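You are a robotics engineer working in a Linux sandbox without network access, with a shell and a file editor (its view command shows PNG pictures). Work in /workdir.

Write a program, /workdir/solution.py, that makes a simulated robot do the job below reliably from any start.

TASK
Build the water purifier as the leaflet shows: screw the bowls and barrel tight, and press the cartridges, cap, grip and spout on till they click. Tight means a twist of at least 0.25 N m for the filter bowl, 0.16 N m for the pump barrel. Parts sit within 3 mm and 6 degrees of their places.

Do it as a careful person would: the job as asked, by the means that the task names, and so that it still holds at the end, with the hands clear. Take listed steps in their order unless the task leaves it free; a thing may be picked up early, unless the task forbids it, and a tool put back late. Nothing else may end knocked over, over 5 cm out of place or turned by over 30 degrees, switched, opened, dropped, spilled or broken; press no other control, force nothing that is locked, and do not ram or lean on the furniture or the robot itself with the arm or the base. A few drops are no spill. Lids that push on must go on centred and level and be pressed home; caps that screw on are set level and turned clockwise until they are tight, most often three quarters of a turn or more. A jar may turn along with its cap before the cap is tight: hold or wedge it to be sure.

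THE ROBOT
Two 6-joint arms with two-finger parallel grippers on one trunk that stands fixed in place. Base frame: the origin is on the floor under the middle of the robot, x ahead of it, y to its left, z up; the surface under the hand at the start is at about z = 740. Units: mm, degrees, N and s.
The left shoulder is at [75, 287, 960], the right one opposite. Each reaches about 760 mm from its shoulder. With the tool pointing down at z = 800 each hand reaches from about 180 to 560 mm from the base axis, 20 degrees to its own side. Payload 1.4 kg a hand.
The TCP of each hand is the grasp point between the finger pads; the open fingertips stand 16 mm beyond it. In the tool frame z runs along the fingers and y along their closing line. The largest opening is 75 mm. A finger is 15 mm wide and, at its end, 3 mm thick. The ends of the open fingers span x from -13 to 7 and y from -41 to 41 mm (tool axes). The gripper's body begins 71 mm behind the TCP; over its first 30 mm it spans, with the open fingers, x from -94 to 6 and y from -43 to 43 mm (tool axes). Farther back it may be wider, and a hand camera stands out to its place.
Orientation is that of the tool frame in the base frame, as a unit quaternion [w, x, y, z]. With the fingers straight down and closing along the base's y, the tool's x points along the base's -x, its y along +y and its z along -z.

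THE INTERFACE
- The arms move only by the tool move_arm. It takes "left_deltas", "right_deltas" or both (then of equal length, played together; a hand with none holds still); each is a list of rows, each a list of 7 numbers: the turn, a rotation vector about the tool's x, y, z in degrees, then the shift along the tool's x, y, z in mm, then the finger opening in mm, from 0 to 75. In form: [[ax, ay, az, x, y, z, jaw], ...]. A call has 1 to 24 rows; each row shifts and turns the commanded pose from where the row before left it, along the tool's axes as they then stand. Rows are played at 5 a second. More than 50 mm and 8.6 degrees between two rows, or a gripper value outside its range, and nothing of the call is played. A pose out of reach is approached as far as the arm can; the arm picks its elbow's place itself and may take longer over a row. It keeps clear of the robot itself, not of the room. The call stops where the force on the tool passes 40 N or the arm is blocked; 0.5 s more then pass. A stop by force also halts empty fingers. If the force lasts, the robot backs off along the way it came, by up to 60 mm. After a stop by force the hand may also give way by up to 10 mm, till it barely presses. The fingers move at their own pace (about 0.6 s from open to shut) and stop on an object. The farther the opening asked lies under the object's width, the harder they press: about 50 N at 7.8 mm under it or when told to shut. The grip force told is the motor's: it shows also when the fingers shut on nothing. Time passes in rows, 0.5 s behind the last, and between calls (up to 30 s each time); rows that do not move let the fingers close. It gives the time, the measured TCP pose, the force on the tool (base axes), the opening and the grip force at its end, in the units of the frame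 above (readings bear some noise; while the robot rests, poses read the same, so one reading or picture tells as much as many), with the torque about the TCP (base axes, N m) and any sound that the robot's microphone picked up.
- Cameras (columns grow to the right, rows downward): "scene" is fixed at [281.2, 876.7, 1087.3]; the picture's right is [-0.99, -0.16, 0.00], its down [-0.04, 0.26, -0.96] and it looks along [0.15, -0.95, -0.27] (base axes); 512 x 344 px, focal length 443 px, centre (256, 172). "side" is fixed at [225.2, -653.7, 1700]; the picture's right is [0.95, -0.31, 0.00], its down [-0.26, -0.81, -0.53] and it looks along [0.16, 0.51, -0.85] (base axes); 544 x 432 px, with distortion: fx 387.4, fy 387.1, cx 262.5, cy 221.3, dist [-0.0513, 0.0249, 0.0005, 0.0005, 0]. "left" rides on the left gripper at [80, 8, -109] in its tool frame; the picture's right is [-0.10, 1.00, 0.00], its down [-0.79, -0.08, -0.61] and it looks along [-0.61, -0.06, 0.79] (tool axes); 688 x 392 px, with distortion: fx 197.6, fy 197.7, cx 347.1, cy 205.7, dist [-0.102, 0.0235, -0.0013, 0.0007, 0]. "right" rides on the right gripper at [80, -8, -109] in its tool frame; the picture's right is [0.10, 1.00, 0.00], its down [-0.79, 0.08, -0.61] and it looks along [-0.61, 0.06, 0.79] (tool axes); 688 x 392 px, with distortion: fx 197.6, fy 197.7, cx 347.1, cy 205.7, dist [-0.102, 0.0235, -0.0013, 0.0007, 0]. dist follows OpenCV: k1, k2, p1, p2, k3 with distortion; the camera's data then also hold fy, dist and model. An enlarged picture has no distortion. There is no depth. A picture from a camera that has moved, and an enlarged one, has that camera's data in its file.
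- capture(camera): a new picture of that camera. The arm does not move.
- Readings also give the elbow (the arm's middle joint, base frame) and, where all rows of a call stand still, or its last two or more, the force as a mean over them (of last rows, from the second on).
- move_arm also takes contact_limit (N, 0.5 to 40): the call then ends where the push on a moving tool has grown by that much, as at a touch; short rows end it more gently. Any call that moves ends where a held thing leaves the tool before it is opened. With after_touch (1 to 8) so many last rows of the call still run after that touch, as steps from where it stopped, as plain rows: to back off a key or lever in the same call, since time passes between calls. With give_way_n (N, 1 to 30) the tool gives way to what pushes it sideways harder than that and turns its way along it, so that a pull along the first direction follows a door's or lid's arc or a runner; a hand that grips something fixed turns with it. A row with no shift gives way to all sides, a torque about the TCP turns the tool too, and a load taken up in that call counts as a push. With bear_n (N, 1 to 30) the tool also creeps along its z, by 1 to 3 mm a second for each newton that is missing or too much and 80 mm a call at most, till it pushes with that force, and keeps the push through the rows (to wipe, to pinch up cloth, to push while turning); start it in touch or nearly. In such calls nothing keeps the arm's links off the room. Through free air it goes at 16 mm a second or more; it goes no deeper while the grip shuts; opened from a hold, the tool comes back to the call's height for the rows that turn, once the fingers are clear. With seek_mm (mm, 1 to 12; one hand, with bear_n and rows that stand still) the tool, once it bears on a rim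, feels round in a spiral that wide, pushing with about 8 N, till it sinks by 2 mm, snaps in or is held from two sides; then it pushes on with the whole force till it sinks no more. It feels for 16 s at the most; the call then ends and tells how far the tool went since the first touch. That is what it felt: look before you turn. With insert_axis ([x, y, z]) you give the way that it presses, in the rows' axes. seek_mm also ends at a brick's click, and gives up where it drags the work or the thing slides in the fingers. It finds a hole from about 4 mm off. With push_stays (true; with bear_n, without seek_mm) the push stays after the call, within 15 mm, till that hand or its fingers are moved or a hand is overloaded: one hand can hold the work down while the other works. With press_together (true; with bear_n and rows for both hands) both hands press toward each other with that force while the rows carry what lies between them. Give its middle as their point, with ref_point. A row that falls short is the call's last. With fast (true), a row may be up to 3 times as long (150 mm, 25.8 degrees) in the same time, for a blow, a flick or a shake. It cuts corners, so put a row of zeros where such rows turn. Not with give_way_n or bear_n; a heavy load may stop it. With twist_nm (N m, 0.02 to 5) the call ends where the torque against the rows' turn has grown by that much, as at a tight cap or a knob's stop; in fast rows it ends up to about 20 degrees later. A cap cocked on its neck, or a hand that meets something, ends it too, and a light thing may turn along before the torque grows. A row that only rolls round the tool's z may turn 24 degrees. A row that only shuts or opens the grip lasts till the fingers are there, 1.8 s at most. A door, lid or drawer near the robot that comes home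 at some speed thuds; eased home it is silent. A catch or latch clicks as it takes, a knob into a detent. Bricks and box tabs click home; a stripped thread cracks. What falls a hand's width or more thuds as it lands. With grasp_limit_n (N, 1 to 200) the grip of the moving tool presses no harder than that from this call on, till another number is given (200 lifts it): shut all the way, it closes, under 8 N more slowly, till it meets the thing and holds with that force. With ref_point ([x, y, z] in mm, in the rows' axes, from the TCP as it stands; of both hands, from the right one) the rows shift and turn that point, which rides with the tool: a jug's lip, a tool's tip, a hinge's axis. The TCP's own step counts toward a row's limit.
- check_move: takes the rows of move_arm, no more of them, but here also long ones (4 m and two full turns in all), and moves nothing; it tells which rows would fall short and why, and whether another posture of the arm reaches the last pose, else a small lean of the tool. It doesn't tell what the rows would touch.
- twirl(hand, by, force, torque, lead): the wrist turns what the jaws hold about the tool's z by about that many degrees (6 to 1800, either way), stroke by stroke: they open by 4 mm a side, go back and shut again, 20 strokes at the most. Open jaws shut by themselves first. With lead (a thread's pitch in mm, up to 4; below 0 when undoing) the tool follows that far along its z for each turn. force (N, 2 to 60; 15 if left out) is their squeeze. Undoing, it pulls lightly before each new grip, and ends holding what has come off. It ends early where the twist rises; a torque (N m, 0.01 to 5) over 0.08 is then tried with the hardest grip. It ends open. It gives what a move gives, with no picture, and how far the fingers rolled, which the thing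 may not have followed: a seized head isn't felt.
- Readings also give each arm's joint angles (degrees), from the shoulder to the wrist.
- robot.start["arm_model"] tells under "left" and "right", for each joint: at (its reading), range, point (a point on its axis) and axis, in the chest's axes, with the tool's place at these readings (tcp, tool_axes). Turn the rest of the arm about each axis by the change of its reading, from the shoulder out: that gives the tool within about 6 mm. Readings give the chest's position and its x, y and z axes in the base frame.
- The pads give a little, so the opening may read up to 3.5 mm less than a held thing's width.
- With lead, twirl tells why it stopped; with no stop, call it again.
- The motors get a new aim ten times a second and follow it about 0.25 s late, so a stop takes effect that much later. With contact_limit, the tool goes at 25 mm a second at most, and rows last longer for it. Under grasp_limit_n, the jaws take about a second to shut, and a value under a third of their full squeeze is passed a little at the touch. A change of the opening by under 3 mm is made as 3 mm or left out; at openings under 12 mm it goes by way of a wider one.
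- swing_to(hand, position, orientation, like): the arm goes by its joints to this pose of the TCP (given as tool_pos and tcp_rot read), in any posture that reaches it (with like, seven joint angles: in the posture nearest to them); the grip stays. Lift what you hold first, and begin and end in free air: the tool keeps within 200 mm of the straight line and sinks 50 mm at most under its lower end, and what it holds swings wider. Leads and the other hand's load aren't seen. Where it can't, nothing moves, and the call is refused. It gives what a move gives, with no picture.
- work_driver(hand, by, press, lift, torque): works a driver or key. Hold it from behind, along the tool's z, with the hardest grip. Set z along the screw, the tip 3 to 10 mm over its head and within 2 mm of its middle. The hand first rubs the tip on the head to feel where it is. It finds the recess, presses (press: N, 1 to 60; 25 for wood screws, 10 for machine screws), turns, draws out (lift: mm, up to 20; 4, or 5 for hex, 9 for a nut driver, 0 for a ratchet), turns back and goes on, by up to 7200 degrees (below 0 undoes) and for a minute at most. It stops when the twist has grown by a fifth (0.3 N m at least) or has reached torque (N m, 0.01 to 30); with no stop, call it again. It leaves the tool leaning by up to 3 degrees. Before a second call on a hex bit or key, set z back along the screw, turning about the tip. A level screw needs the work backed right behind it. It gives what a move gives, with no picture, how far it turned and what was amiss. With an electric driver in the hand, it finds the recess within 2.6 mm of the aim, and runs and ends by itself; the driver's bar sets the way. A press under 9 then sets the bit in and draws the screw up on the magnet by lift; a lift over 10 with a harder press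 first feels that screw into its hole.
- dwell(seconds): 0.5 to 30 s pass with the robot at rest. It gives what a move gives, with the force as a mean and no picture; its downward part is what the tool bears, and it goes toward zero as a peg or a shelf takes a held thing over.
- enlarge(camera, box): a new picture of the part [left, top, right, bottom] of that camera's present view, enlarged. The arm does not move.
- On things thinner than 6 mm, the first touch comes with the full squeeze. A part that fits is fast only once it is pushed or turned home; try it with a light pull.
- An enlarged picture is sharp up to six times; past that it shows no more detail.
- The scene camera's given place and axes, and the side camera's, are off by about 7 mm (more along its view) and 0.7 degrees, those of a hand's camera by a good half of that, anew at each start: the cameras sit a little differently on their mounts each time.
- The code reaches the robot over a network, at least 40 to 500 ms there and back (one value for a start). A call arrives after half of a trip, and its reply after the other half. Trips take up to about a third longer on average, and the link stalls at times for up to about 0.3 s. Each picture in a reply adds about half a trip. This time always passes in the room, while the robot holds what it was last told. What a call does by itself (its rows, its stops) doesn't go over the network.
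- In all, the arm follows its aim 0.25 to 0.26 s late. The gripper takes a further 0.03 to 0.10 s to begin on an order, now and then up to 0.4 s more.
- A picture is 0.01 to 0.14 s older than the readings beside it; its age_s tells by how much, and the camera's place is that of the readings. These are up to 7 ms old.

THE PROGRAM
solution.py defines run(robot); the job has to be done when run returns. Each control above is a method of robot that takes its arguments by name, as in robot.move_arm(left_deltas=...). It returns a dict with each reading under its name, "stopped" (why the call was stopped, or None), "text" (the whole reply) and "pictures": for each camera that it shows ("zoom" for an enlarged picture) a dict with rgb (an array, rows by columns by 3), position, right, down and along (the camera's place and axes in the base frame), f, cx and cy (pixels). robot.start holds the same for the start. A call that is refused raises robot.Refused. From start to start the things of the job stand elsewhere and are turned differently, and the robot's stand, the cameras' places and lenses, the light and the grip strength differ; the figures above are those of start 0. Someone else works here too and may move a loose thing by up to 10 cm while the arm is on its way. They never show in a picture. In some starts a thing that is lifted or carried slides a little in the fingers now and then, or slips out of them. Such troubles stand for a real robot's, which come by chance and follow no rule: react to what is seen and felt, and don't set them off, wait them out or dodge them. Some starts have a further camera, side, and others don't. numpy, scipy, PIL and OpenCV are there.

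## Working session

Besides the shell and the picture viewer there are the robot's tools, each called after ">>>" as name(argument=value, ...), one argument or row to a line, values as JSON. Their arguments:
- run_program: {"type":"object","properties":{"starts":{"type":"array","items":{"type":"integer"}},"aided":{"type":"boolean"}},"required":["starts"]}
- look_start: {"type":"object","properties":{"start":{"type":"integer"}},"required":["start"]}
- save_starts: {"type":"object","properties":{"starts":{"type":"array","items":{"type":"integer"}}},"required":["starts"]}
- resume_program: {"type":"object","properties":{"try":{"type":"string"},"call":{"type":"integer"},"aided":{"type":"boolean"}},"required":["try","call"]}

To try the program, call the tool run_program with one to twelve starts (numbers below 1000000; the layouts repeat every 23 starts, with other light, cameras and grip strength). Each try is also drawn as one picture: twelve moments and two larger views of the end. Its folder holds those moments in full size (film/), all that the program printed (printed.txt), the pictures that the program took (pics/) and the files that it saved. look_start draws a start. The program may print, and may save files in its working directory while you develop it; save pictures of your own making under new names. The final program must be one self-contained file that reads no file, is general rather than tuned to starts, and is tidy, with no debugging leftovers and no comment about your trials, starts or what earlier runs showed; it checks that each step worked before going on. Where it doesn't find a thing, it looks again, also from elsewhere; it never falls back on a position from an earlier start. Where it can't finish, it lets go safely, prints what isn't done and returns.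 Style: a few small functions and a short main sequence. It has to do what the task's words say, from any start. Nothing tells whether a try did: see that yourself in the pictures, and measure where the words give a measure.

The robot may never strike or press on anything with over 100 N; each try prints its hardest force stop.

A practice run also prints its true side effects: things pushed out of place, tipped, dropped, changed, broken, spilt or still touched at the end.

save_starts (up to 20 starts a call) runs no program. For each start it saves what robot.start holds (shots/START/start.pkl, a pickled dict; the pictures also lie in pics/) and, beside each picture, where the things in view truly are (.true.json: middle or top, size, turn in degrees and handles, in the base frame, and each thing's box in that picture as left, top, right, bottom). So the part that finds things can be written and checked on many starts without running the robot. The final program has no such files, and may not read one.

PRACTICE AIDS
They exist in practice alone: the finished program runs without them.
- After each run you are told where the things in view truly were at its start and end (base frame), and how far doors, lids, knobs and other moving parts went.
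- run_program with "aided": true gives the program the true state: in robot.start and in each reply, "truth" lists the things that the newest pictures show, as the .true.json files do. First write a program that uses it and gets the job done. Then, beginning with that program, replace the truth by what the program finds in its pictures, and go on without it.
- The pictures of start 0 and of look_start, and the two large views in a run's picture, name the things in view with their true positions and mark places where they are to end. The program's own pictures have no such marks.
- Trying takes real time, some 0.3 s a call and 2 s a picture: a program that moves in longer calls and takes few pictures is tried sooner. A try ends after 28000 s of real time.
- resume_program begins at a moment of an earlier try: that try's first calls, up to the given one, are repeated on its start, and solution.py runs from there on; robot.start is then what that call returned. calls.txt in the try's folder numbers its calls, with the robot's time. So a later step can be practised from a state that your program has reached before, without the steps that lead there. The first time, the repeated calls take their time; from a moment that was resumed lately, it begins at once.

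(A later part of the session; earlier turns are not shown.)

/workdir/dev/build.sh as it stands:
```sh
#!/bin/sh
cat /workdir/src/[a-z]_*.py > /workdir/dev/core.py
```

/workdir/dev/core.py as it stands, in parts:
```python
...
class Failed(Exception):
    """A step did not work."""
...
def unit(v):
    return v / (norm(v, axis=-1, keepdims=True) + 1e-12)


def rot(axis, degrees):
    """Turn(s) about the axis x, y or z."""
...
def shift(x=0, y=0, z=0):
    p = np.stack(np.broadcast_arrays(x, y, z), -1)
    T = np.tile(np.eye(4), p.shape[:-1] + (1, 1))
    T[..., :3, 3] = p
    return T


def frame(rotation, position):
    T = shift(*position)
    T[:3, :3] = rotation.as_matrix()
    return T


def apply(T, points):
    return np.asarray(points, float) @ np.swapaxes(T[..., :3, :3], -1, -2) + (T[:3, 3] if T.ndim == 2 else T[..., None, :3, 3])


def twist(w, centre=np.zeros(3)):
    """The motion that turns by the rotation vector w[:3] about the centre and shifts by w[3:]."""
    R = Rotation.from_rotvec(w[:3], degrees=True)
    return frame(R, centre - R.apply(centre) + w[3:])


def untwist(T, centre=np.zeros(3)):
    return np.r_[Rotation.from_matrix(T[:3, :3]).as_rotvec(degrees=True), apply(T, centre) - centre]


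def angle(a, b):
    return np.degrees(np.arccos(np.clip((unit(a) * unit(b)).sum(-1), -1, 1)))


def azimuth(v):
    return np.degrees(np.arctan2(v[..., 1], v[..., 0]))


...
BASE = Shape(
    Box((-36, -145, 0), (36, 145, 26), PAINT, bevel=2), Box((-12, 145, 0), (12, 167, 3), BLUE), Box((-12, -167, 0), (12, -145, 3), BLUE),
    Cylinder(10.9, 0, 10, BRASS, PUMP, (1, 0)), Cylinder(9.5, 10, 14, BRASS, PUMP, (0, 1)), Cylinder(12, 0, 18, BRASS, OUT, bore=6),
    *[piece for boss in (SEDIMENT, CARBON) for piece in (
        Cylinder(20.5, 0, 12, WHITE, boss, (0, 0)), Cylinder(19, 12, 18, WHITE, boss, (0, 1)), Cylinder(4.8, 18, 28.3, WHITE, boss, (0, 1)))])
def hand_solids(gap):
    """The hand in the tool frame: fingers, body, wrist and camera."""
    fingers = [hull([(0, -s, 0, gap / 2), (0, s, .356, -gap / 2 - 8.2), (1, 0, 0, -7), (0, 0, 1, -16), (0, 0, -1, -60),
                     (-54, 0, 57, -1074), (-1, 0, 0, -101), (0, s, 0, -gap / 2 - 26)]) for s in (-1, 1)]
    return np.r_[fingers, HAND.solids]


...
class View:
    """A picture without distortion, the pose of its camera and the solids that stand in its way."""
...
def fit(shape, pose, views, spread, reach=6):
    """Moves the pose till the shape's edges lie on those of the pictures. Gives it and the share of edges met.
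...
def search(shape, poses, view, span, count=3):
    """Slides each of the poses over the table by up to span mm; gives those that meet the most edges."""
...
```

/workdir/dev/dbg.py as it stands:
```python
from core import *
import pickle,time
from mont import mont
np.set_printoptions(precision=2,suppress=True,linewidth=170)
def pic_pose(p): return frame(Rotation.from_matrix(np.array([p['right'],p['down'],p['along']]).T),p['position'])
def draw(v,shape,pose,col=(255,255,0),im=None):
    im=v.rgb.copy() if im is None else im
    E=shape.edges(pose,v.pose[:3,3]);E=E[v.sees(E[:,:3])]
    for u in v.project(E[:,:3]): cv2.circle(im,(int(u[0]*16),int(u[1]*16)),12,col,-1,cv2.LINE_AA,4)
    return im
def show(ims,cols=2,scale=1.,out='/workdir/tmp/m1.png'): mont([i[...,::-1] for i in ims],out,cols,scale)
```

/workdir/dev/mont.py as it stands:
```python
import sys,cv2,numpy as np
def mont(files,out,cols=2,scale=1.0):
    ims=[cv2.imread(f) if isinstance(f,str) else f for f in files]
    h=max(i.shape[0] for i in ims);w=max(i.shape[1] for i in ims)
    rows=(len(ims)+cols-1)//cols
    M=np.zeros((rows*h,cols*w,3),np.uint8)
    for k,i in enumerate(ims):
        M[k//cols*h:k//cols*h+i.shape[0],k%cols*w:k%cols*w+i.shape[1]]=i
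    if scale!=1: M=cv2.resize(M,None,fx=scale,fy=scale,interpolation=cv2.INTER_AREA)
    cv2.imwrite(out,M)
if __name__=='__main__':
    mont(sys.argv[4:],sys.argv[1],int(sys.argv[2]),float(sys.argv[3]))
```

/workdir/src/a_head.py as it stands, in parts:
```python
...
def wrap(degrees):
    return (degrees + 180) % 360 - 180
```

```bash
cd /workdir/src; cat > d_arm.py <<'E'
# ---------------------------------------------------------------- arms

LOW, HIGH = np.array([-100, -80, 32, -84, -84, -114]), np.array([100, 112, 165, 84, 84, 114])
FOREARM, CRANK = np.hypot(60, 245), np.degrees(np.arctan2(60, 245))
TABLE = 740
OPEN = 75


def forward(side, q):
    """The tool's pose in the robot's frame for the joint angles q."""
    q = np.moveaxis(q, -1, 0)
    elbow = shift(60, 300 * side, 960) @ rot('z', q[0]) @ shift(20) @ rot('y', q[1]) @ shift(z=264)
    wrist = elbow @ rot('y', q[2]) @ shift(-60, 0, 245) @ rot('y', q[3]) @ shift(z=74)
    return wrist @ rot('x', q[4]) @ rot('z', q[5]) @ shift(44, 0, 166.3)


def inverse(side, T):
    """The joint angles for the tool's pose in the robot's frame; NaN where it is out of reach."""
    wrist = (T @ [-44, 0, -166.3, 1])[..., :3] - [60, 300 * side, 960]
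    M = rot('z', -azimuth(wrist)) @ T
    pitch = np.radians((np.degrees(np.arctan2(M[..., 0, 2], M[..., 2, 2])) + 40) % 360 - 40)
    r, z = np.hypot(wrist[..., 0], wrist[..., 1]) - 20 - 74 * np.sin(pitch), wrist[..., 2] - 74 * np.cos(pitch)
    with np.errstate(invalid='ignore'):
        bend = np.arccos((r * r + z * z - 264 ** 2 - FOREARM ** 2) / (2 * 264 * FOREARM))
    lift = np.arctan2(r, z) - np.arctan2(FOREARM * np.sin(bend), 264 + FOREARM * np.cos(bend))
    q = [np.radians(azimuth(wrist)), lift, bend, pitch - lift - bend,
         np.arcsin(np.clip(-M[..., 1, 2], -1, 1)), np.arctan2(M[..., 1, 0], M[..., 1, 1])]
    return np.degrees(np.stack(q, -1)) + [0, 0, CRANK, -CRANK, 0, 0]


def camera_pose(picture):
    return frame(Rotation.from_matrix(np.transpose([picture[k] for k in ('right', 'down', 'along')])), picture['position'])


def straight(a, b):
    """Poses along the straight way from a to b."""
    w = untwist(b @ inv(a), a[:3, 3])
    n = int(max(norm(w[:3]) / 4, norm(w[3:]) / 8)) + 1
    return np.array([twist(w * k / n, a[:3, 3]) @ a for k in range(1, n + 1)])


class Arm:
    """One arm: turns its readings into true poses and drives it against the friction of its joints."""

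    def __init__(self, robot, name):
        self.robot, self.name, self.side = robot, name, 1 if name == 'left' else -1
        self.offset, self.sag, self.stand = np.zeros(6), np.zeros(3), np.array([-530., 0, -TABLE])
        self.friction = np.array([.25, .75, .48, .42, .52, .42])
        self.fix, self.jaw, self.part, self.hold = np.eye(4), OPEN, None, None
        self.read(robot.start)
        self.aim, self.lens = self.q, robot.start['pictures'][name]
        self.mount = self.told_mount = inv(forward(self.side, self.q)) @ camera_pose(self.lens)

    def read(self, reply):
        w, x, y, z = reply[self.name + '_tcp_rot']
        self.q = inverse(self.side, frame(Rotation.from_quat([x, y, z, w]), reply[self.name + '_tool_pos']))
        self.gap, self.force = reply[self.name + '_finger_gap'], np.array(reply[self.name + '_contact_force'])

    def error(self, q):
        """By how much the joints truly stand beyond their readings."""
        levers = np.sin(np.radians(np.cumsum(q[..., 1:4], -1))) * [1, 1, .8]
        error = np.zeros_like(q) + self.offset
        error[..., 1:4] += self.sag * np.cumsum(levers[..., ::-1], -1)[..., ::-1]
        return error

    def pose_at(self, q):
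        return self.fix @ shift(*self.stand) @ forward(self.side, q + self.error(q))

    @property
    def pose(self):
        return self.pose_at(self.q)

    def joints(self, T):
        """The readings at which the tool truly has that pose."""
        q = inverse(self.side, inv(self.fix @ shift(*self.stand)) @ T)
        return q - self.error(q - self.offset)

    def room(self, T):
        """Degrees left to the nearest joint limit at that pose; below zero where it is out of reach."""
        q = self.joints(T)
        return np.nan_to_num(np.minimum(q - LOW, HIGH - q).min(-1), nan=-99)

    def send(self, aims, **options):
        """Plays rows that take the arm's aim through these joint angles."""
        poses = forward(self.side, np.vstack([self.aim, *aims]))
        rows = [[*map(float, untwist(inv(a) @ b)), float(self.jaw)] for a, b in zip(poses, poses[1:])]
        reply = self.robot.move_arm(**{self.name + '_deltas': rows}, **options)
        self.read(reply)
        self.aim = self.q if reply['stopped'] else aims[-1]
        return reply

    def follow(self, path, pace=30, **options):
        """Goes along a path of joint readings at about pace mm a row."""
        path = np.vstack([self.q, *path])
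        if np.isnan(path).any():
            raise Failed(f'the {self.name} arm cannot reach there')
        poses = forward(self.side, path)
        turns = Rotation.from_matrix((inv(poses[:-1]) @ poses[1:])[:, :3, :3]).magnitude()
        lengths = np.r_[0, np.cumsum(np.maximum(norm(np.diff(poses[:, :3, 3], axis=0), axis=1), 320 * turns))]
        n = int(lengths[-1] / pace) + 2
        marks = lengths[-1] * np.r_[0, np.arange(n) + .5 - np.linspace(0, 1, n) * 0, n].clip(0, n)[np.r_[0, 1:n, n + 1]] / n
        steps = np.transpose([np.interp(marks, lengths, column) for column in path.T])
        lag = lead = np.clip(self.aim - self.q, -self.friction, self.friction)
        aims = []
        for before, q in zip(steps, steps[1:]):
            lead = np.clip(lead + 6 * (q - before), -self.friction, self.friction)
            aims.append(q + lead)
        self.aim = self.q + lag
        for k in range(0, len(aims), 24):
            reply = self.send(aims[k:k + 24], **options)
            if reply['stopped']:
                return reply
        self.friction = self.friction + .05 * np.clip(path[-1] - self.q, -.5, .5) * (lead - lag) / self.friction
        return reply

    def move(self, T, pace=20, within=None, **options):
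        """Takes the tool straight to a pose, and corrects it till it is within so many mm."""
        reply = self.follow(self.joints(straight(self.pose, T)), pace, **options)
        for _ in range(4):
            if not within or reply['stopped'] or norm((T - self.pose)[:3, 3]) < within:
                break
            reply = self.follow([self.joints(T)], **options)
        return reply

    def grip(self, jaw, **options):
        self.jaw = jaw
        return self.send([self.aim], **options)

    def look(self, points=None):
        """An enlarged picture that holds these points, or all that lies before the fingers."""
        height, width = self.lens['rgb'].shape[:2]
        centre, box = np.array([self.lens['cx'], self.lens['cy']]), np.array([width / 4, 0, width * 3 / 4, height / 2])
        if points is not None:
            p = apply(inv(self.pose @ self.mount), points)
            p = np.clip(p[:, :2] / np.maximum(p[:, 2:], 1), -1.3, 1.3)
            r2 = (p ** 2).sum(1, keepdims=True)
            pixels = centre + self.lens['f'] * p * (1 + self.lens['dist'][0] * r2 + self.lens['dist'][1] * r2 ** 2)
            half = np.maximum(np.ptp(pixels, axis=0) / 2 + 5, np.array([width, height]) / 12)
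            middle = np.clip((pixels.min(0) + pixels.max(0)) / 2, half, [width, height] - half)
            box = np.clip(np.r_[middle - half, middle + half], 0, [width, height] * 2)
        picture = self.robot.enlarge(camera=self.name, box=[int(b) for b in box])['pictures']['zoom']
        self.q = inverse(self.side, camera_pose(picture) @ inv(self.told_mount))
        return View(picture, self.pose @ self.mount, hand_solids(self.gap)[:3] @ self.mount)


E
python3 - <<'E'
s=open('/workdir/src/d_arm.py').read()
s=s.replace("marks = lengths[-1] * np.r_[0, np.arange(n) + .5 - np.linspace(0, 1, n) * 0, n].clip(0, n)[np.r_[0, 1:n, n + 1]] / n","marks = lengths[-1] * np.clip((np.arange(n + 1) - .5) / (n - 1), 0, 1)")
open('/workdir/src/d_arm.py','w').write(s)
E
cat > e_calib.py <<'E'
# ---------------------------------------------------------------- calibration

def looking(eye, target, roll=0):
    """The tool's pose whose camera looks from the eye at the target, clear of the fingers."""
    way = np.subtract(target, eye)
    return (shift(*eye) @ rot('z', azimuth(way)) @ rot('y', angle(way, Z)) @ rot('z', roll) @ rot('y', 15) @ shift(-80, 0, 109))


def parking(arm):
    return np.array([30 * arm.side, 0, 85, 80, 0, 0])


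def swing(arm, q):
    """Goes by the joints to q."""
    arm.fix = np.eye(4)
    reply = arm.follow(np.linspace(arm.q, q, 30)[1:], 36)
    if reply['stopped']:
        raise Failed(f'the {arm.name} arm was stopped: {reply["stopped"]}')


def find_base(view, span):
    """Where the base seems to be for a camera whose pose is known only roughly, and the share of its edges met."""
    guesses = [shift(z=z) @ rot('x', tilt) @ rot('z', yaw) for z in (-22, 0, 22) for tilt in (-4, 0, 4) for yaw in (-7, -3.5, 0, 3.5, 7)]
    found = [search(BASE, [rot('y', lean) @ guess for lean in (-4, 0, 4)], view, 20, 1)[0] @ np.eye(4) for guess in search(BASE, guesses, view, span, 4)]
    return max((fit(BASE, pose, [view], [4, 4, 4, 30, 30, 20], 8) for pose in found), key=lambda f: f[1])


def tune(arm, sights):
    """Fits the arm's joint errors, stand and camera mount to sights of the base: (readings, true camera pose)."""
    stand = np.r_[arm.stand[:2], -TABLE]
    q, cameras = (np.array(column) for column in zip(*sights))

    def misfit(x):
        arm.offset, arm.stand, arm.mount, arm.sag = x[:6], stand + x[6:9], arm.told_mount @ twist(x[9:15]), x[15:]
        errors = [untwist(e) / [.2, .3, .15, .6, .6, .6] for e in arm.pose_at(q) @ arm.mount @ inv(cameras)]
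        return np.r_[np.ravel(errors), x / np.repeat([2.5, 60, 2, .4, 4, .15, .4], [6, 2, 1, 3, 3, 2, 1])]

    start = least_squares(misfit, np.zeros(18)).x
    misfit(least_squares(misfit, start, loss='soft_l1').x)


def base_viewpoints(arm, count):
    """Postures, as unlike each other as can be, from which the hand's camera sees the base."""
    rng = np.random.default_rng(0)
    eyes = rng.uniform([-330, -330, 180], [0, 330, 380], (1500, 3))
    poses = np.array([looking(eye, [0, 0, 26], rng.uniform(-65, 65)) for eye in eyes if 280 < norm(eye) < 400])
    poses = poses[(arm.room(poses) > 8) & (poses[:, 2, 3] > 215) & (poses[:, 0, 3] - arm.stand[0] > 300)]
    q, chosen = arm.joints(poses), [arm.q]
    for _ in range(count):
        chosen.append(q[np.min([norm(q - c, axis=1) for c in chosen], 0).argmax()])
    tour = [chosen.pop(0)]
    while chosen:
        tour.append(chosen.pop(int(np.argmin([abs(c - tour[-1]).max() for c in chosen]))))
    return tour[1:]


def calibrate(arm):
    """Finds the base, then learns the arm's errors from pictures of it."""
    for y in (0, 150, -150, 0):
        arm.stand = arm.stand + [0, y, 0]
        swing(arm, arm.joints(looking(arm.stand + [300, 200 * arm.side, TABLE + 410], [0, 0, 0])))
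        view = arm.look()
        base, met = find_base(view, 200)
        if met > .6:
            break
        arm.stand = arm.stand - [0, y, 0]
    else:
        raise Failed('the base is not to be seen')
    arm.stand = arm.stand - base[:3, 3] * [1, 1, 0]
    shots, sights = [(arm.q, view)], [(arm.q, inv(base) @ view.pose)]
    tune(arm, sights)
    for q in base_viewpoints(arm, 8):
        swing(arm, q)
        view = arm.look(BASE.skin * 1.15)
        base, met = find_base(view, 45) if len(sights) < 5 else fit(BASE, np.eye(4), [view], [1, 1, 1, 5, 5, 5], 12)
        shots.append((arm.q, view))
        if met > .6:
            sights.append((arm.q, inv(base) @ view.pose))
            tune(arm, sights)
    for _ in range(2):
        sights = []
        for q, view in shots:
            view.pose = arm.pose_at(q) @ arm.mount
            base, met = fit(BASE, np.eye(4), [view], [.5, .5, .5, 3, 3, 3], 5)
            if met > .55:
                sights.append((q, inv(base) @ view.pose))
        if len(sights) < 6:
            raise Failed(f'the {arm.name} arm could not be calibrated')
        tune(arm, sights)
    swing(arm, parking(arm))


E
cd ..; dev/build.sh; cat > solution.py <<'E'
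import sys,time; sys.path.insert(0,'/workdir/dev')
from dbg import *
import core
def run(robot):
    arms=[Arm(robot,n) for n in('left','right')];log=[];out={}
    look=Arm.look
    def look2(s,p=None):
        v=look(s,p);log.append((tag,s.name,s.q.copy(),s.gap,v.rgb,v.f,v.centre));return v
    Arm.look=look2
    truth=robot.start['truth']
    for a in arms: swing(a,parking(a))
    for a in arms:
        tag='calib';calibrate(a);print(a.name,a.offset,a.stand,a.sag,untwist(inv(a.told_mount)@a.mount),a.friction)
        if a.name=='left': arms[1].stand=np.r_[a.stand[:2],-TABLE]
    out['arms']={a.name:{k:v for k,v in a.__dict__.items() if k not in('robot','lens')} for a in arms}
    stand=(arms[0].stand+arms[1].stand)/2
    seen={}
    for c in('side','scene'):
        try:
            for t in robot.capture(camera=c)['truth']: seen[t['name'],round(t['centre'][0],-1),round(t['centre'][1],-1)]=t
        except Exception as e: print(c,e)
    out['truth']=list(seen.values());rng=np.random.default_rng(1)
    for a in arms:
        tag='survey'
        for y in(120,400):
            for x in(360,620):
                swing(a,a.joints(looking(a.stand+[x/2+110,(y/2+140)*a.side,1150],a.stand+[x,y*a.side,TABLE])));a.look()
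        for t in out['truth']:
            c=np.array(t['centre'])+stand
            if t['centre'][1]*a.side<0 or t['name']=='leaflet': continue
            tag=t['name'],c
            P=np.array([looking(c+unit(rng.uniform([-1,-1,.9],[.1,1,1.5]))*270,c,rng.uniform(-40,40)) for _ in range(200)])
            P=P[(a.room(P)>3)&(P[:,2,3]>150)&(P[:,0,3]-stand[0]>270)]
            if len(P)==0: continue
            i=abs(a.joints(P)-a.q).max(1).argmin();j=norm(P[:,:3,2]-P[i,:3,2],axis=1).argmax()
            for T in P[[i,j]]:
                swing(a,a.joints(T));a.look(c+np.r_[np.eye(3),-np.eye(3)]*max(t['size'])*.6)
        swing(a,parking(a))
    out['log']=log;pickle.dump(out,open('log.pkl','wb'))
E
cat > tmp/t2.py <<'E'
import sys; sys.path.insert(0,'/workdir/dev')
from dbg import *
class R: start=pickle.load(open('shots/0/start.pkl','rb'))
for n in('left','right'):
    a=Arm(R,n);print(a.q,untwist(a.mount),forward(a.side,parking(a))[:3,3])
    for y in(0,150,-150):
      a.stand=np.array([-530,y,-740.]);T=looking(a.stand+[300,200*a.side,1150],[0,0,0]);print(a.joints(T),a.room(T),T[:3,3])
    print(np.array(base_viewpoints(a,8)).round())
    for y in(120,400):
        for x in(360,620):
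            T=looking(a.stand+[x/2+110,(y/2+140)*a.side,1150],a.stand+[x,y*a.side,TABLE]);print(a.room(T),a.joints(T))
E
python3 tmp/t2.py
```

```text
[-39.58   7.7   88.32  83.52   0.37 -39.24] [ -28.54  -31.3    91.72   79.64    9.25 -107.76] [ 301.22  439.27 1061.62]
[-27.48  16.4   62.82  79.7    4.95  12.61] 4.303178474098232 [-143.57  124.84  338.16]
[-30.25   9.67  68.84  73.58  13.1   23.17] 10.422401778522712 [-161.71  246.08  356.92]
[-19.64  20.98  58.87  85.41  -1.89  -7.13] -1.4113263216583078 [-127.13   27.64  325.16]
[[  -4.  -10.  126.   30.   13.  -55.]
 [ -33.   12.   96.   54.  -23. -104.]
 [ -10.   36.   63.   74.    4. -103.]
 [   9.   18.   93.   53.   34.   16.]
 [ -32.   31.   74.   63.  -14.   57.]
 [  -2.    6.  102.   51.   22.  103.]
 [ -16.  -14.  128.   30.    5.   66.]
 [ -44.   -3.  122.   32.  -29.   30.]]
-11.072088805179675 [-31.83  24.24  61.13  95.07  -0.14  16.98]
-99.0 [-16.93    nan    nan    nan   1.07   4.75]
-9.862793731317964 [ 20.55  19.39  68.93  93.86   0.8  -20.04]
-99.0 [ 8.74   nan   nan   nan -1.65 -7.79]
[-37.23   4.06  93.26  81.83   0.36 -36.77] [ -30.75  -27.66   81.06   81.28   -7.18 -109.17] [ 301.22 -439.27 1061.62]
[ 27.48  16.4   62.82  79.7   -4.95 -12.61] 4.303178474098232 [-143.57 -124.84  338.16]
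[19.64 20.98 58.87 85.41  1.89  7.13] -1.4113263216583078 [-127.13  -27.64  325.16]
[ 30.25   9.67  68.84  73.58 -13.1  -23.17] 10.422401778522712 [-161.71 -246.08  356.92]
[[ 41.  45.  46.  61.  -6. -17.]
 [ 54.  43.  48.  63.  17.  21.]
 [ 44.  24.  87.  32.   3.  37.]
 [ 36.  44.  50.  60.  -9.  61.]
 [ 60.  48.  42.  68.  28.  65.]
 [ 54.  48.  42.  68.  20. 102.]
 [ 45.  20.  91.  31.   1. -25.]
 [ 52.  38.  66.  47.  10. -63.]]
-11.072088805179689 [ 31.83  24.24  61.13  95.07   0.14 -16.98]
-99.0 [16.93   nan   nan   nan -1.07 -4.75]
-9.862793731317964 [-20.55  19.39  68.93  93.86  -0.8   20.04]
-99.0 [-8.74   nan   nan   nan  1.65  7.79]
```

```bash
cd /workdir; python3 - <<'E'
s=open('/workdir/src/e_calib.py').read()
a=s.index('def looking');b=s.index('def parking')
s=s[:a]+'''def viewpoints(arm, target, near, far, roll=0):
    """Postures, high over the table, from which the hand's camera sees the target; the steepest looks come first."""
    rng = np.random.default_rng(0)
    way, roll = unit(rng.normal([.5, 0, -1], .6, (2000, 3))), rng.uniform(-roll, roll, 2000)
    eyes = target - way * rng.uniform(near, far, (2000, 1))
    radial = azimuth(eyes - arm.stand - [60, 300 * arm.side, 0])
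    upright = wrap(azimuth(way) - radial) * -way[:, 2]
    poses = (shift(*eyes.T) @ rot('z', azimuth(way)) @ rot('y', angle(way, Z)) @ rot('z', roll + upright)
             @ rot('y', 15) @ shift(-80, 0, 109))[np.argsort(way[:, 2])]
    return arm.joints(poses[(arm.room(poses) > 4) & (poses[:, 2, 3] > 215) & (poses[:, 0, 3] - arm.stand[0] > 270)])


'''+s[b:]
a=s.index('def base_viewpoints');b=s.index('    for _ in range(count):')
s=s[:a]+'''def varied(arm, q, count):
    """A short tour through so many of the postures, as unlike each other as can be."""
    chosen = [arm.q]
'''+s[b:]
s=s.replace('''    for y in (0, 150, -150, 0):
        arm.stand = arm.stand + [0, y, 0]
        swing(arm, arm.joints(looking(arm.stand + [300, 200 * arm.side, TABLE + 410], [0, 0, 0])))
''','''    first = arm.stand
    for aside, distance in ((0, 500), (150, 480), (-150, 480), (0, 400)):
        arm.stand = first + [0, aside, 0]
        swing(arm, viewpoints(arm, np.zeros(3), distance - 20, distance + 20)[0])
''').replace('''        arm.stand = arm.stand - [0, y, 0]
''','').replace("base_viewpoints(arm, 8)","varied(arm, viewpoints(arm, 26 * Z, 290, 420, 65), 8)").replace("1)[0] @ np.eye(4) for","1)[0] for")
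open('/workdir/src/e_calib.py','w').write(s)
s=open('solution.py').read()
s=s.replace("swing(a,a.joints(looking(a.stand+[x/2+110,(y/2+140)*a.side,1150],a.stand+[x,y*a.side,TABLE])))","swing(a,viewpoints(a,a.stand+[x,y*a.side,TABLE],400,460)[0])")
a=s.index("            P=np.array([looking");b=s.index("a.look(c+")
s=s[:a]+'''            Q=viewpoints(a,c,310,380,30)
            if len(Q)==0: continue
            for q in (Q[len(Q)//8],Q[-len(Q)//8]):
                swing(a,q);'''+s[b:]
open('solution.py','w').write(s)
E
dev/build.sh; cat > tmp/t2.py <<'E'
import sys; sys.path.insert(0,'/workdir/dev')
from dbg import *
class R: start=pickle.load(open('shots/0/start.pkl','rb'))
a=Arm(R,'left')
def d(q): T=a.pose_at(q);return np.r_[q,T[:3,3]-a.stand,angle((T@rot('y',-15))[:3,2],-Z)].round()
for y in(0,150,-150):
    a.stand=np.array([-530,y,-740.]);print(d(viewpoints(a,np.zeros(3),480,520)[0]),len(viewpoints(a,26*Z,290,420,65)))
for q in varied(a,viewpoints(a,26*Z,290,420,65),8): print(d(q))
for y in(120,400):
    for x in(360,620): print(d(viewpoints(a,a.stand+[x,y*a.side,TABLE],400,460)[0]))
E
python3 tmp/t2.py
```

```text
[ -37.   19.   62.   78.   -5.   -2.  374.   79. 1066.   36.] 151
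[ -50.   36.   41.   79.   -7.   -2.  370.  -36. 1052.   40.] 60
[ -28.   12.   72.   79.  -10.   -3.  371.  163. 1064.   34.] 214
[-38. -17. 126.  38. -23. -42. 320. 146. 974.  55.]
[-61.  27.  89.  65. -49.  -3. 329.  64. 956.  51.]
[-43.  -0. 119.  33. -28.  33. 370. 150. 956.  45.]
[  4.  10.  98.  51.  27.  22. 424. 266. 971.  48.]
[ 21.  41.  67.  77.  45.  -5. 462. 323. 956.  44.]
[-14.  30.  61.  75.   7.  53. 479. 207. 998.  29.]
[ 11. -18. 132.  33.  32.  63. 363. 299. 956.  59.]
[  6. -17. 132.  30.  25. -30. 351. 239. 968.  51.]
[ -24.   11.   84.   80.    6.    2.  326.  166. 1016.   21.]
[ -15.   35.   45.   80.    4.    1.  487.  177. 1033.   35.]
[  10.    5.   91.   79.   -6.   -2.  320.  363. 1014.   20.]
[  14.   43.   41.   80.    6.    2.  512.  401. 1000.   32.]
```

```bash
cd /workdir; sed -i 's/290, 420, 65)/290, 420, 90)/' src/e_calib.py; dev/build.sh; export OMP_NUM_THREADS=1; nproc
```

```text
1
```

>>> run_program(
  starts=[0,1,2,3,5,10],
  aided=true,
)

```text
start 0: the program ran to its end; ended at 173 s after 106 calls; force stops 0; side effects: none; picture: runs/011_start0/film.png
truly, at the start (base frame, mm): bowl seal middle [450.0, -288.0, 752.0], turned -90.0 degrees; bowl seal middle [450.0, -372.0, 752.0], turned -90.0 degrees; pump piston middle [560.0, 210.0, 806.0], turned -90.0 degrees; sediment cartridge middle [383.0, -9.0, 756.0], turned -63.0 degrees; carbon cartridge middle [615.0, 27.0, 756.0], turned -49.0 degrees; filter bowl middle [381.0, -492.0, 767.0], turned 25.0 degrees; filter bowl middle [543.0, -371.0, 767.0], turned 85.0 degrees; pump barrel middle [302.0, 174.0, 756.0], turned -18.0 degrees; barrel cap middle [380.0, 353.0, 747.0], turned 163.0 degrees; pump grip middle [415.0, 178.0,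 755.0], turned -10.0 degrees; purifier spout middle [672.0, -201.0, 747.0], turned -150.0 degrees
truly, at the end (base frame, mm): bowl seal middle [450.0, -288.0, 752.0], turned -90.0 degrees; bowl seal middle [450.0, -372.0, 752.0], turned -90.0 degrees; pump piston middle [560.0, 210.0, 806.0], turned -90.0 degrees; sediment cartridge middle [383.0, -9.0, 756.0], turned -63.0 degrees; carbon cartridge middle [615.0, 27.0, 756.0], turned -49.0 degrees; filter bowl middle [381.0, -492.0, 767.0], turned 25.0 degrees; filter bowl middle [543.0, -371.0, 767.0], turned 85.0 degrees; pump barrel middle [302.0, 174.0, 756.0], turned -18.0 degrees; barrel cap middle [380.0, 353.0, 747.0], turned 163.0 degrees; pump grip middle [415.0, 178.0, 755.0], turned -10.0 degrees; purifier spout middle [672.0, -201.0, 747.0], turned -150.0 degrees
left [-0.45 -0.42  0.72 -0.01 -2.54  0.4 ] [-508.38   25.64 -737.04] [ 0.14 -0.04  0.16] [ 0.08  0.01  0.01  0.25 -2.99  2.09] [0.22 0.79 0.66 0.53 0.56 0.42]
right [ 0.35  0.39 -0.03 -1.72  1.31  1.07] [-517.86   29.05 -737.76] [ 0.   -0.13 -0.16] [-0.07  0.14  0.07  3.17  3.38 -2.36] [0.24 0.85 0.64 0.56 0.56 0.36]

start 1: the program ran to its end; ended at 174 s after 105 calls; force stops 0; side effects: none; picture: runs/011_start1/film.png
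truly, at the start (base frame, mm): bowl seal middle [450.0, -188.0, 752.0], turned -90.0 degrees; bowl seal middle [450.0, -272.0, 752.0], turned -90.0 degrees; pump piston middle [560.0, 310.0, 806.0], turned -90.0 degrees; sediment cartridge middle [422.0, -71.0, 756.0], turned 31.0 degrees; carbon cartridge middle [568.0, -220.0, 756.0], turned -117.0 degrees; filter bowl middle [622.0, 120.0, 767.0], turned -17.0 degrees; filter bowl middle [630.0, 9.0, 767.0], turned 8.0 degrees; pump barrel middle [521.0, 251.0, 756.0], turned -17.0 degrees; barrel cap middle [369.0, 370.0, 747.0], turned -33.0 degrees; pump grip middle [512.0, 403.0, 755.0], turned 12.0 degrees; purifier spout middle [426.0, 53.0, 747.0], turned 78.0 degrees
truly, at the end (base frame, mm): bowl seal middle [450.0, -188.0, 752.0], turned -90.0 degrees; bowl seal middle [450.0, -272.0, 752.0], turned -90.0 degrees; pump piston middle [560.0, 310.0, 806.0], turned -90.0 degrees; sediment cartridge middle [422.0, -71.0, 756.0], turned 31.0 degrees; carbon cartridge middle [568.0, -220.0, 756.0], turned -117.0 degrees; filter bowl middle [622.0, 120.0, 767.0], turned -17.0 degrees; filter bowl middle [630.0, 9.0, 767.0], turned 8.0 degrees; pump barrel middle [521.0, 251.0, 756.0], turned -17.0 degrees; barrel cap middle [369.0, 370.0, 747.0], turned -33.0 degrees; pump grip middle [512.0, 403.0, 755.0], turned 12.0 degrees; purifier spout middle [426.0, 53.0, 747.0], turned 78.0 degrees
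left [ 0.41  0.18 -0.36  3.68  1.35  2.51] [-496.91  -67.91 -740.82] [ 0.09 -0.04  0.7 ] [-0.2   0.16  0.2  -0.17 -0.65  7.84] [0.32 0.81 0.53 0.44 0.58 0.51]
right [-0.37 -0.1   0.65 -1.6  -0.05 -0.12] [-514.52  -67.95 -735.51] [ 0.24 -0.03  0.18] [-0.17  0.29  0.19  0.1   6.92  5.47] [0.2  0.76 0.52 0.43 0.44 0.41]

start 2: the program ran to its end; ended at 220 s after 109 calls; force stops 0; side effects: none; picture: runs/011_start2/film.png
truly, at the start (base frame, mm): bowl seal middle [500.0, -288.0, 752.0], turned -90.0 degrees; bowl seal middle [500.0, -372.0, 752.0], turned -90.0 degrees; pump piston middle [610.0, 210.0, 806.0], turned -90.0 degrees; sediment cartridge middle [611.0, -280.0, 756.0], turned -104.0 degrees; carbon cartridge middle [423.0, -98.0, 756.0], turned -29.0 degrees; filter bowl middle [640.0, -72.0, 767.0], turned -82.0 degrees; filter bowl middle [425.0, -472.0, 767.0], turned -46.0 degrees; pump barrel middle [451.0, 238.0, 756.0], turned 45.0 degrees; barrel cap middle [389.0, 0.0, 747.0], turned -22.0 degrees; pump grip middle [722.0, 67.0, 755.0], turned 97.0 degrees; purifier spout middle [592.0, 306.0, 747.0], turned -20.0 degrees
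truly, at the end (base frame, mm): bowl seal middle [500.0, -288.0, 752.0], turned -90.0 degrees; bowl seal middle [500.0, -372.0, 752.0], turned -90.0 degrees; pump piston middle [610.0, 210.0, 806.0], turned -90.0 degrees; sediment cartridge middle [611.0, -280.0, 756.0], turned -104.0 degrees; carbon cartridge middle [423.0, -98.0, 756.0], turned -29.0 degrees; filter bowl middle [640.0, -72.0, 767.0], turned -82.0 degrees; filter bowl middle [425.0, -472.0, 767.0], turned -46.0 degrees; pump barrel middle [451.0, 238.0, 756.0], turned 45.0 degrees; barrel cap middle [389.0, 0.0, 747.0], turned -22.0 degrees; pump grip middle [722.0, 67.0, 755.0], turned 97.0 degrees; purifier spout middle [592.0, 306.0, 747.0], turned -20.0 degrees
left [ 0.02 -0.48 -0.01 -3.45 -0.99 -1.16] [-575.98   28.31 -737.55] [ 0.36 -0.02  0.43] [-0.12  0.1   0.01  1.36 -0.99 -5.87] [0.22 0.79 0.51 0.47 0.47 0.43]
right [-0.4  -0.17  0.63 -1.06 -0.41  0.65] [-563.76   31.51 -735.89] [ 0.13 -0.03 -0.13] [ 0.1  -0.17 -0.15  1.43  2.43 -2.19] [0.35 0.68 0.52 0.56 0.59 0.45]

start 3: the program ran to its end; ended at 177 s after 104 calls; force stops 0; side effects: none; picture: runs/011_start3/film.png
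truly, at the start (base frame, mm): bowl seal middle [450.0, -88.0, 752.0], turned -90.0 degrees; bowl seal middle [450.0, -172.0, 752.0], turned -90.0 degrees; pump piston middle [560.0, 410.0, 806.0], turned -90.0 degrees; sediment cartridge middle [645.0, 24.0, 756.0], turned 123.0 degrees; carbon cartridge middle [623.0, -245.0, 756.0], turned -66.0 degrees; filter bowl middle [416.0, 96.0, 767.0], turned -133.0 degrees; filter bowl middle [445.0, -320.0, 767.0], turned 30.0 degrees; pump barrel middle [659.0, 259.0, 756.0], turned -171.0 degrees; barrel cap middle [481.0, 411.0, 747.0], turned -114.0 degrees; pump grip middle [648.0, 430.0, 755.0], turned 29.0 degrees; purifier spout middle [369.0, 370.0, 747.0], turned 109.0 degrees
truly, at the end (base frame, mm): bowl seal middle [450.0, -88.0, 752.0], turned -90.0 degrees; bowl seal middle [450.0, -172.0, 752.0], turned -90.0 degrees; pump piston middle [560.0, 410.0, 806.0], turned -90.0 degrees; sediment cartridge middle [645.0, 24.0, 756.0], turned 123.0 degrees; carbon cartridge middle [623.0, -245.0, 756.0], turned -66.0 degrees; filter bowl middle [416.0, 96.0, 767.0], turned -133.0 degrees; filter bowl middle [445.0, -320.0, 767.0], turned 30.0 degrees; pump barrel middle [659.0, 259.0, 756.0], turned -171.0 degrees; barrel cap middle [481.0, 411.0, 747.0], turned -114.0 degrees; pump grip middle [648.0, 430.0, 755.0], turned 29.0 degrees; purifier spout middle [369.0, 370.0, 747.0], turned 109.0 degrees
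left [ 0.03 -0.09  0.29  1.75 -0.22 -0.66] [-501.93 -169.93 -740.58] [ 0.1  -0.15  0.33] [ 0.15  0.24  0.18 -0.86  0.15  2.96] [0.26 0.72 0.62 0.6  0.54 0.52]
right [ 0.71  0.27  0.72  2.9   3.27 -1.21] [-498.98 -165.51 -738.85] [ 0.06 -0.05 -0.09] [-0.28  0.18  0.04  1.89 -0.02  1.49] [0.28 0.88 0.64 0.63 0.51 0.5 ]

start 5: the program ran to its end; ended at 228 s after 106 calls; force stops 0; side effects: none; picture: runs/011_start5/film.png
truly, at the start (base frame, mm): bowl seal middle [450.0, -338.0, 752.0], turned -90.0 degrees; bowl seal middle [450.0, -422.0, 752.0], turned -90.0 degrees; pump piston middle [560.0, 160.0, 806.0], turned -90.0 degrees; sediment cartridge middle [617.0, -194.0, 756.0], turned 6.0 degrees; carbon cartridge middle [322.0, -473.0, 756.0], turned -34.0 degrees; filter bowl middle [651.0, -330.0, 767.0], turned -155.0 degrees; filter bowl middle [520.0, -407.0, 767.0], turned -119.0 degrees; pump barrel middle [627.0, -66.0, 756.0], turned 81.0 degrees; barrel cap middle [424.0, -63.0, 747.0], turned 99.0 degrees; pump grip middle [455.0, 377.0, 755.0], turned 132.0 degrees; purifier spout middle [673.0, 195.0, 747.0], turned 173.0 degrees
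truly, at the end (base frame, mm): bowl seal middle [450.0, -338.0, 752.0], turned -90.0 degrees; bowl seal middle [450.0, -422.0, 752.0], turned -90.0 degrees; pump piston middle [560.0, 160.0, 806.0], turned -90.0 degrees; sediment cartridge middle [617.0, -194.0, 756.0], turned 6.0 degrees; carbon cartridge middle [322.0, -473.0, 756.0], turned -34.0 degrees; filter bowl middle [651.0, -330.0, 767.0], turned -155.0 degrees; filter bowl middle [520.0, -407.0, 767.0], turned -119.0 degrees; pump barrel middle [627.0, -66.0, 756.0], turned 81.0 degrees; barrel cap middle [424.0, -63.0, 747.0], turned 99.0 degrees; pump grip middle [455.0, 377.0, 755.0], turned 132.0 degrees; purifier spout middle [673.0, 195.0, 747.0], turned 173.0 degrees
left [ 0.28  0.22  0.3  -0.77  0.15  2.79] [-512.22   78.52 -736.77] [0.06 0.01 0.29] [ 0.09 -0.16 -0.1   1.56  2.36 -4.05] [0.26 0.71 0.46 0.45 0.56 0.4 ]
right [-0.62  0.29  0.18  2.81 -1.32  1.98] [-498.48   78.15 -738.9 ] [ 0.06 -0.05  0.49] [ 0.41  0.01  0.03  1.1   0.17 -0.91] [0.23 0.8  0.51 0.52 0.52 0.39]

start 10: the program ran to its end; ended at 187 s after 106 calls; force stops 0; side effects: none; picture: runs/011_start10/film.png
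truly, at the start (base frame, mm): bowl seal middle [450.0, -388.0, 752.0], turned -90.0 degrees; bowl seal middle [450.0, -472.0, 752.0], turned -90.0 degrees; pump piston middle [560.0, 110.0, 806.0], turned -90.0 degrees; sediment cartridge middle [443.0, -284.0, 757.0], turned -151.0 degrees; carbon cartridge middle [695.0, -203.0, 756.0], turned -69.0 degrees; filter bowl middle [697.0, -58.0, 767.0], turned 90.0 degrees; filter bowl middle [287.0, -362.0, 767.0], turned 11.0 degrees; pump barrel middle [598.0, -16.0, 756.0], turned 12.0 degrees; barrel cap middle [396.0, 55.0, 747.0], turned 13.0 degrees; pump grip middle [526.0, 284.0, 755.0], turned 149.0 degrees; purifier spout middle [258.0, 62.0, 747.0], turned -139.0 degrees
truly, at the end (base frame, mm): bowl seal middle [450.0, -388.0, 752.0], turned -90.0 degrees; bowl seal middle [450.0, -472.0, 752.0], turned -90.0 degrees; pump piston middle [560.0, 110.0, 806.0], turned -90.0 degrees; sediment cartridge middle [443.0, -284.0, 757.0], turned -151.0 degrees; carbon cartridge middle [695.0, -203.0, 756.0], turned -69.0 degrees; filter bowl middle [697.0, -58.0, 767.0], turned 90.0 degrees; filter bowl middle [287.0, -362.0, 767.0], turned 11.0 degrees; pump barrel middle [598.0, -16.0, 756.0], turned 12.0 degrees; barrel cap middle [396.0, 55.0, 747.0], turned 13.0 degrees; pump grip middle [526.0, 284.0, 755.0], turned 149.0 degrees; purifier spout middle [258.0, 62.0, 747.0], turned -139.0 degrees
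left [ 0.35 -0.05  0.74  3.13 -0.17  1.59] [-497.43  129.39 -735.57] [0.29 0.04 0.15] [ 0.04  0.16  0.19 -0.46 -3.34 -0.64] [0.36 0.82 0.49 0.42 0.56 0.33]
right [-0.3   0.29 -0.5  -1.11 -0.26 -0.15] [-517.34  130.59 -739.37] [ 0.03 -0.08  0.08] [-0.16 -0.15 -0.17  1.67  0.59  2.81] [0.31 0.77 0.61 0.49 0.55 0.43]
```

```bash
cd /workdir; cat >> dev/dbg.py <<'E'
def load_arms(d,start=0):
    class R: start=pickle.load(open('/workdir/shots/0/start.pkl','rb'))
    A={}
    for n,st in d['arms'].items():
        a=Arm(R,n);a.__dict__.update(st);A[n]=a
    return A
def load_views(path):
    d=pickle.load(open(path,'rb'));A=load_arms(d);V=[]
    for tag,n,q,gap,rgb,f,c in d['log']:
        a=A[n];v=View(dict(rgb=rgb,f=f,cx=c[0]+.5,cy=c[1]+.5),a.pose_at(q)@a.mount,hand_solids(gap)[:3]@a.mount);v.tag,v.arm,v.q=tag,a,q;V.append(v)
    return d,A,V
E
cat > tmp/t3.py <<'E'
import sys; sys.path.insert(0,'/workdir/dev')
from dbg import *
dd=pickle.load(open('tmp/dd2.pkl','rb'))
ims={}
for s in(0,1,2,3,5,10):
    d,A,V=load_views(f'runs/011_start{s}/log.pkl')
    if s in dd: print(s,'32-view mount',dd[s][2][3:].reshape(2,15)[:,9:12].ravel())
    for v in V:
        if isinstance(v.tag,tuple): ims.setdefault(v.tag[0],[]).append(v.rgb[::-1,130:558][:,::-1])
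print({k:len(v) for k,v in ims.items()})
show([ims[k][i] for k in('sediment cartridge','carbon cartridge','filter bowl','pump barrel','purifier spout') for i in(0,3,5,6,9)],5,.68)
show([ims[k][i] for k in('barrel cap','pump grip','pump piston','bowl seal') for i in(0,3,5,6,9)],5,.68,'tmp/m2.png')
E
python3 tmp/t3.py
```

```text
0 32-view mount [-0.18 -2.8   1.58  2.76  4.05 -6.03]
1 32-view mount [-0.46  0.01  8.03  0.78  7.18 -0.93]
5 32-view mount [ 1.17  5.22 -9.77  1.15  0.12 -1.58]
10 32-view mount [ 0.98 -0.54 -2.26  1.58  2.94 -3.45]
{'pump piston': 12, 'carbon cartridge': 12, 'pump barrel': 12, 'barrel cap': 14, 'pump grip': 12, 'bowl seal': 24, 'sediment cartridge': 12, 'filter bowl': 24, 'purifier spout': 12}
```

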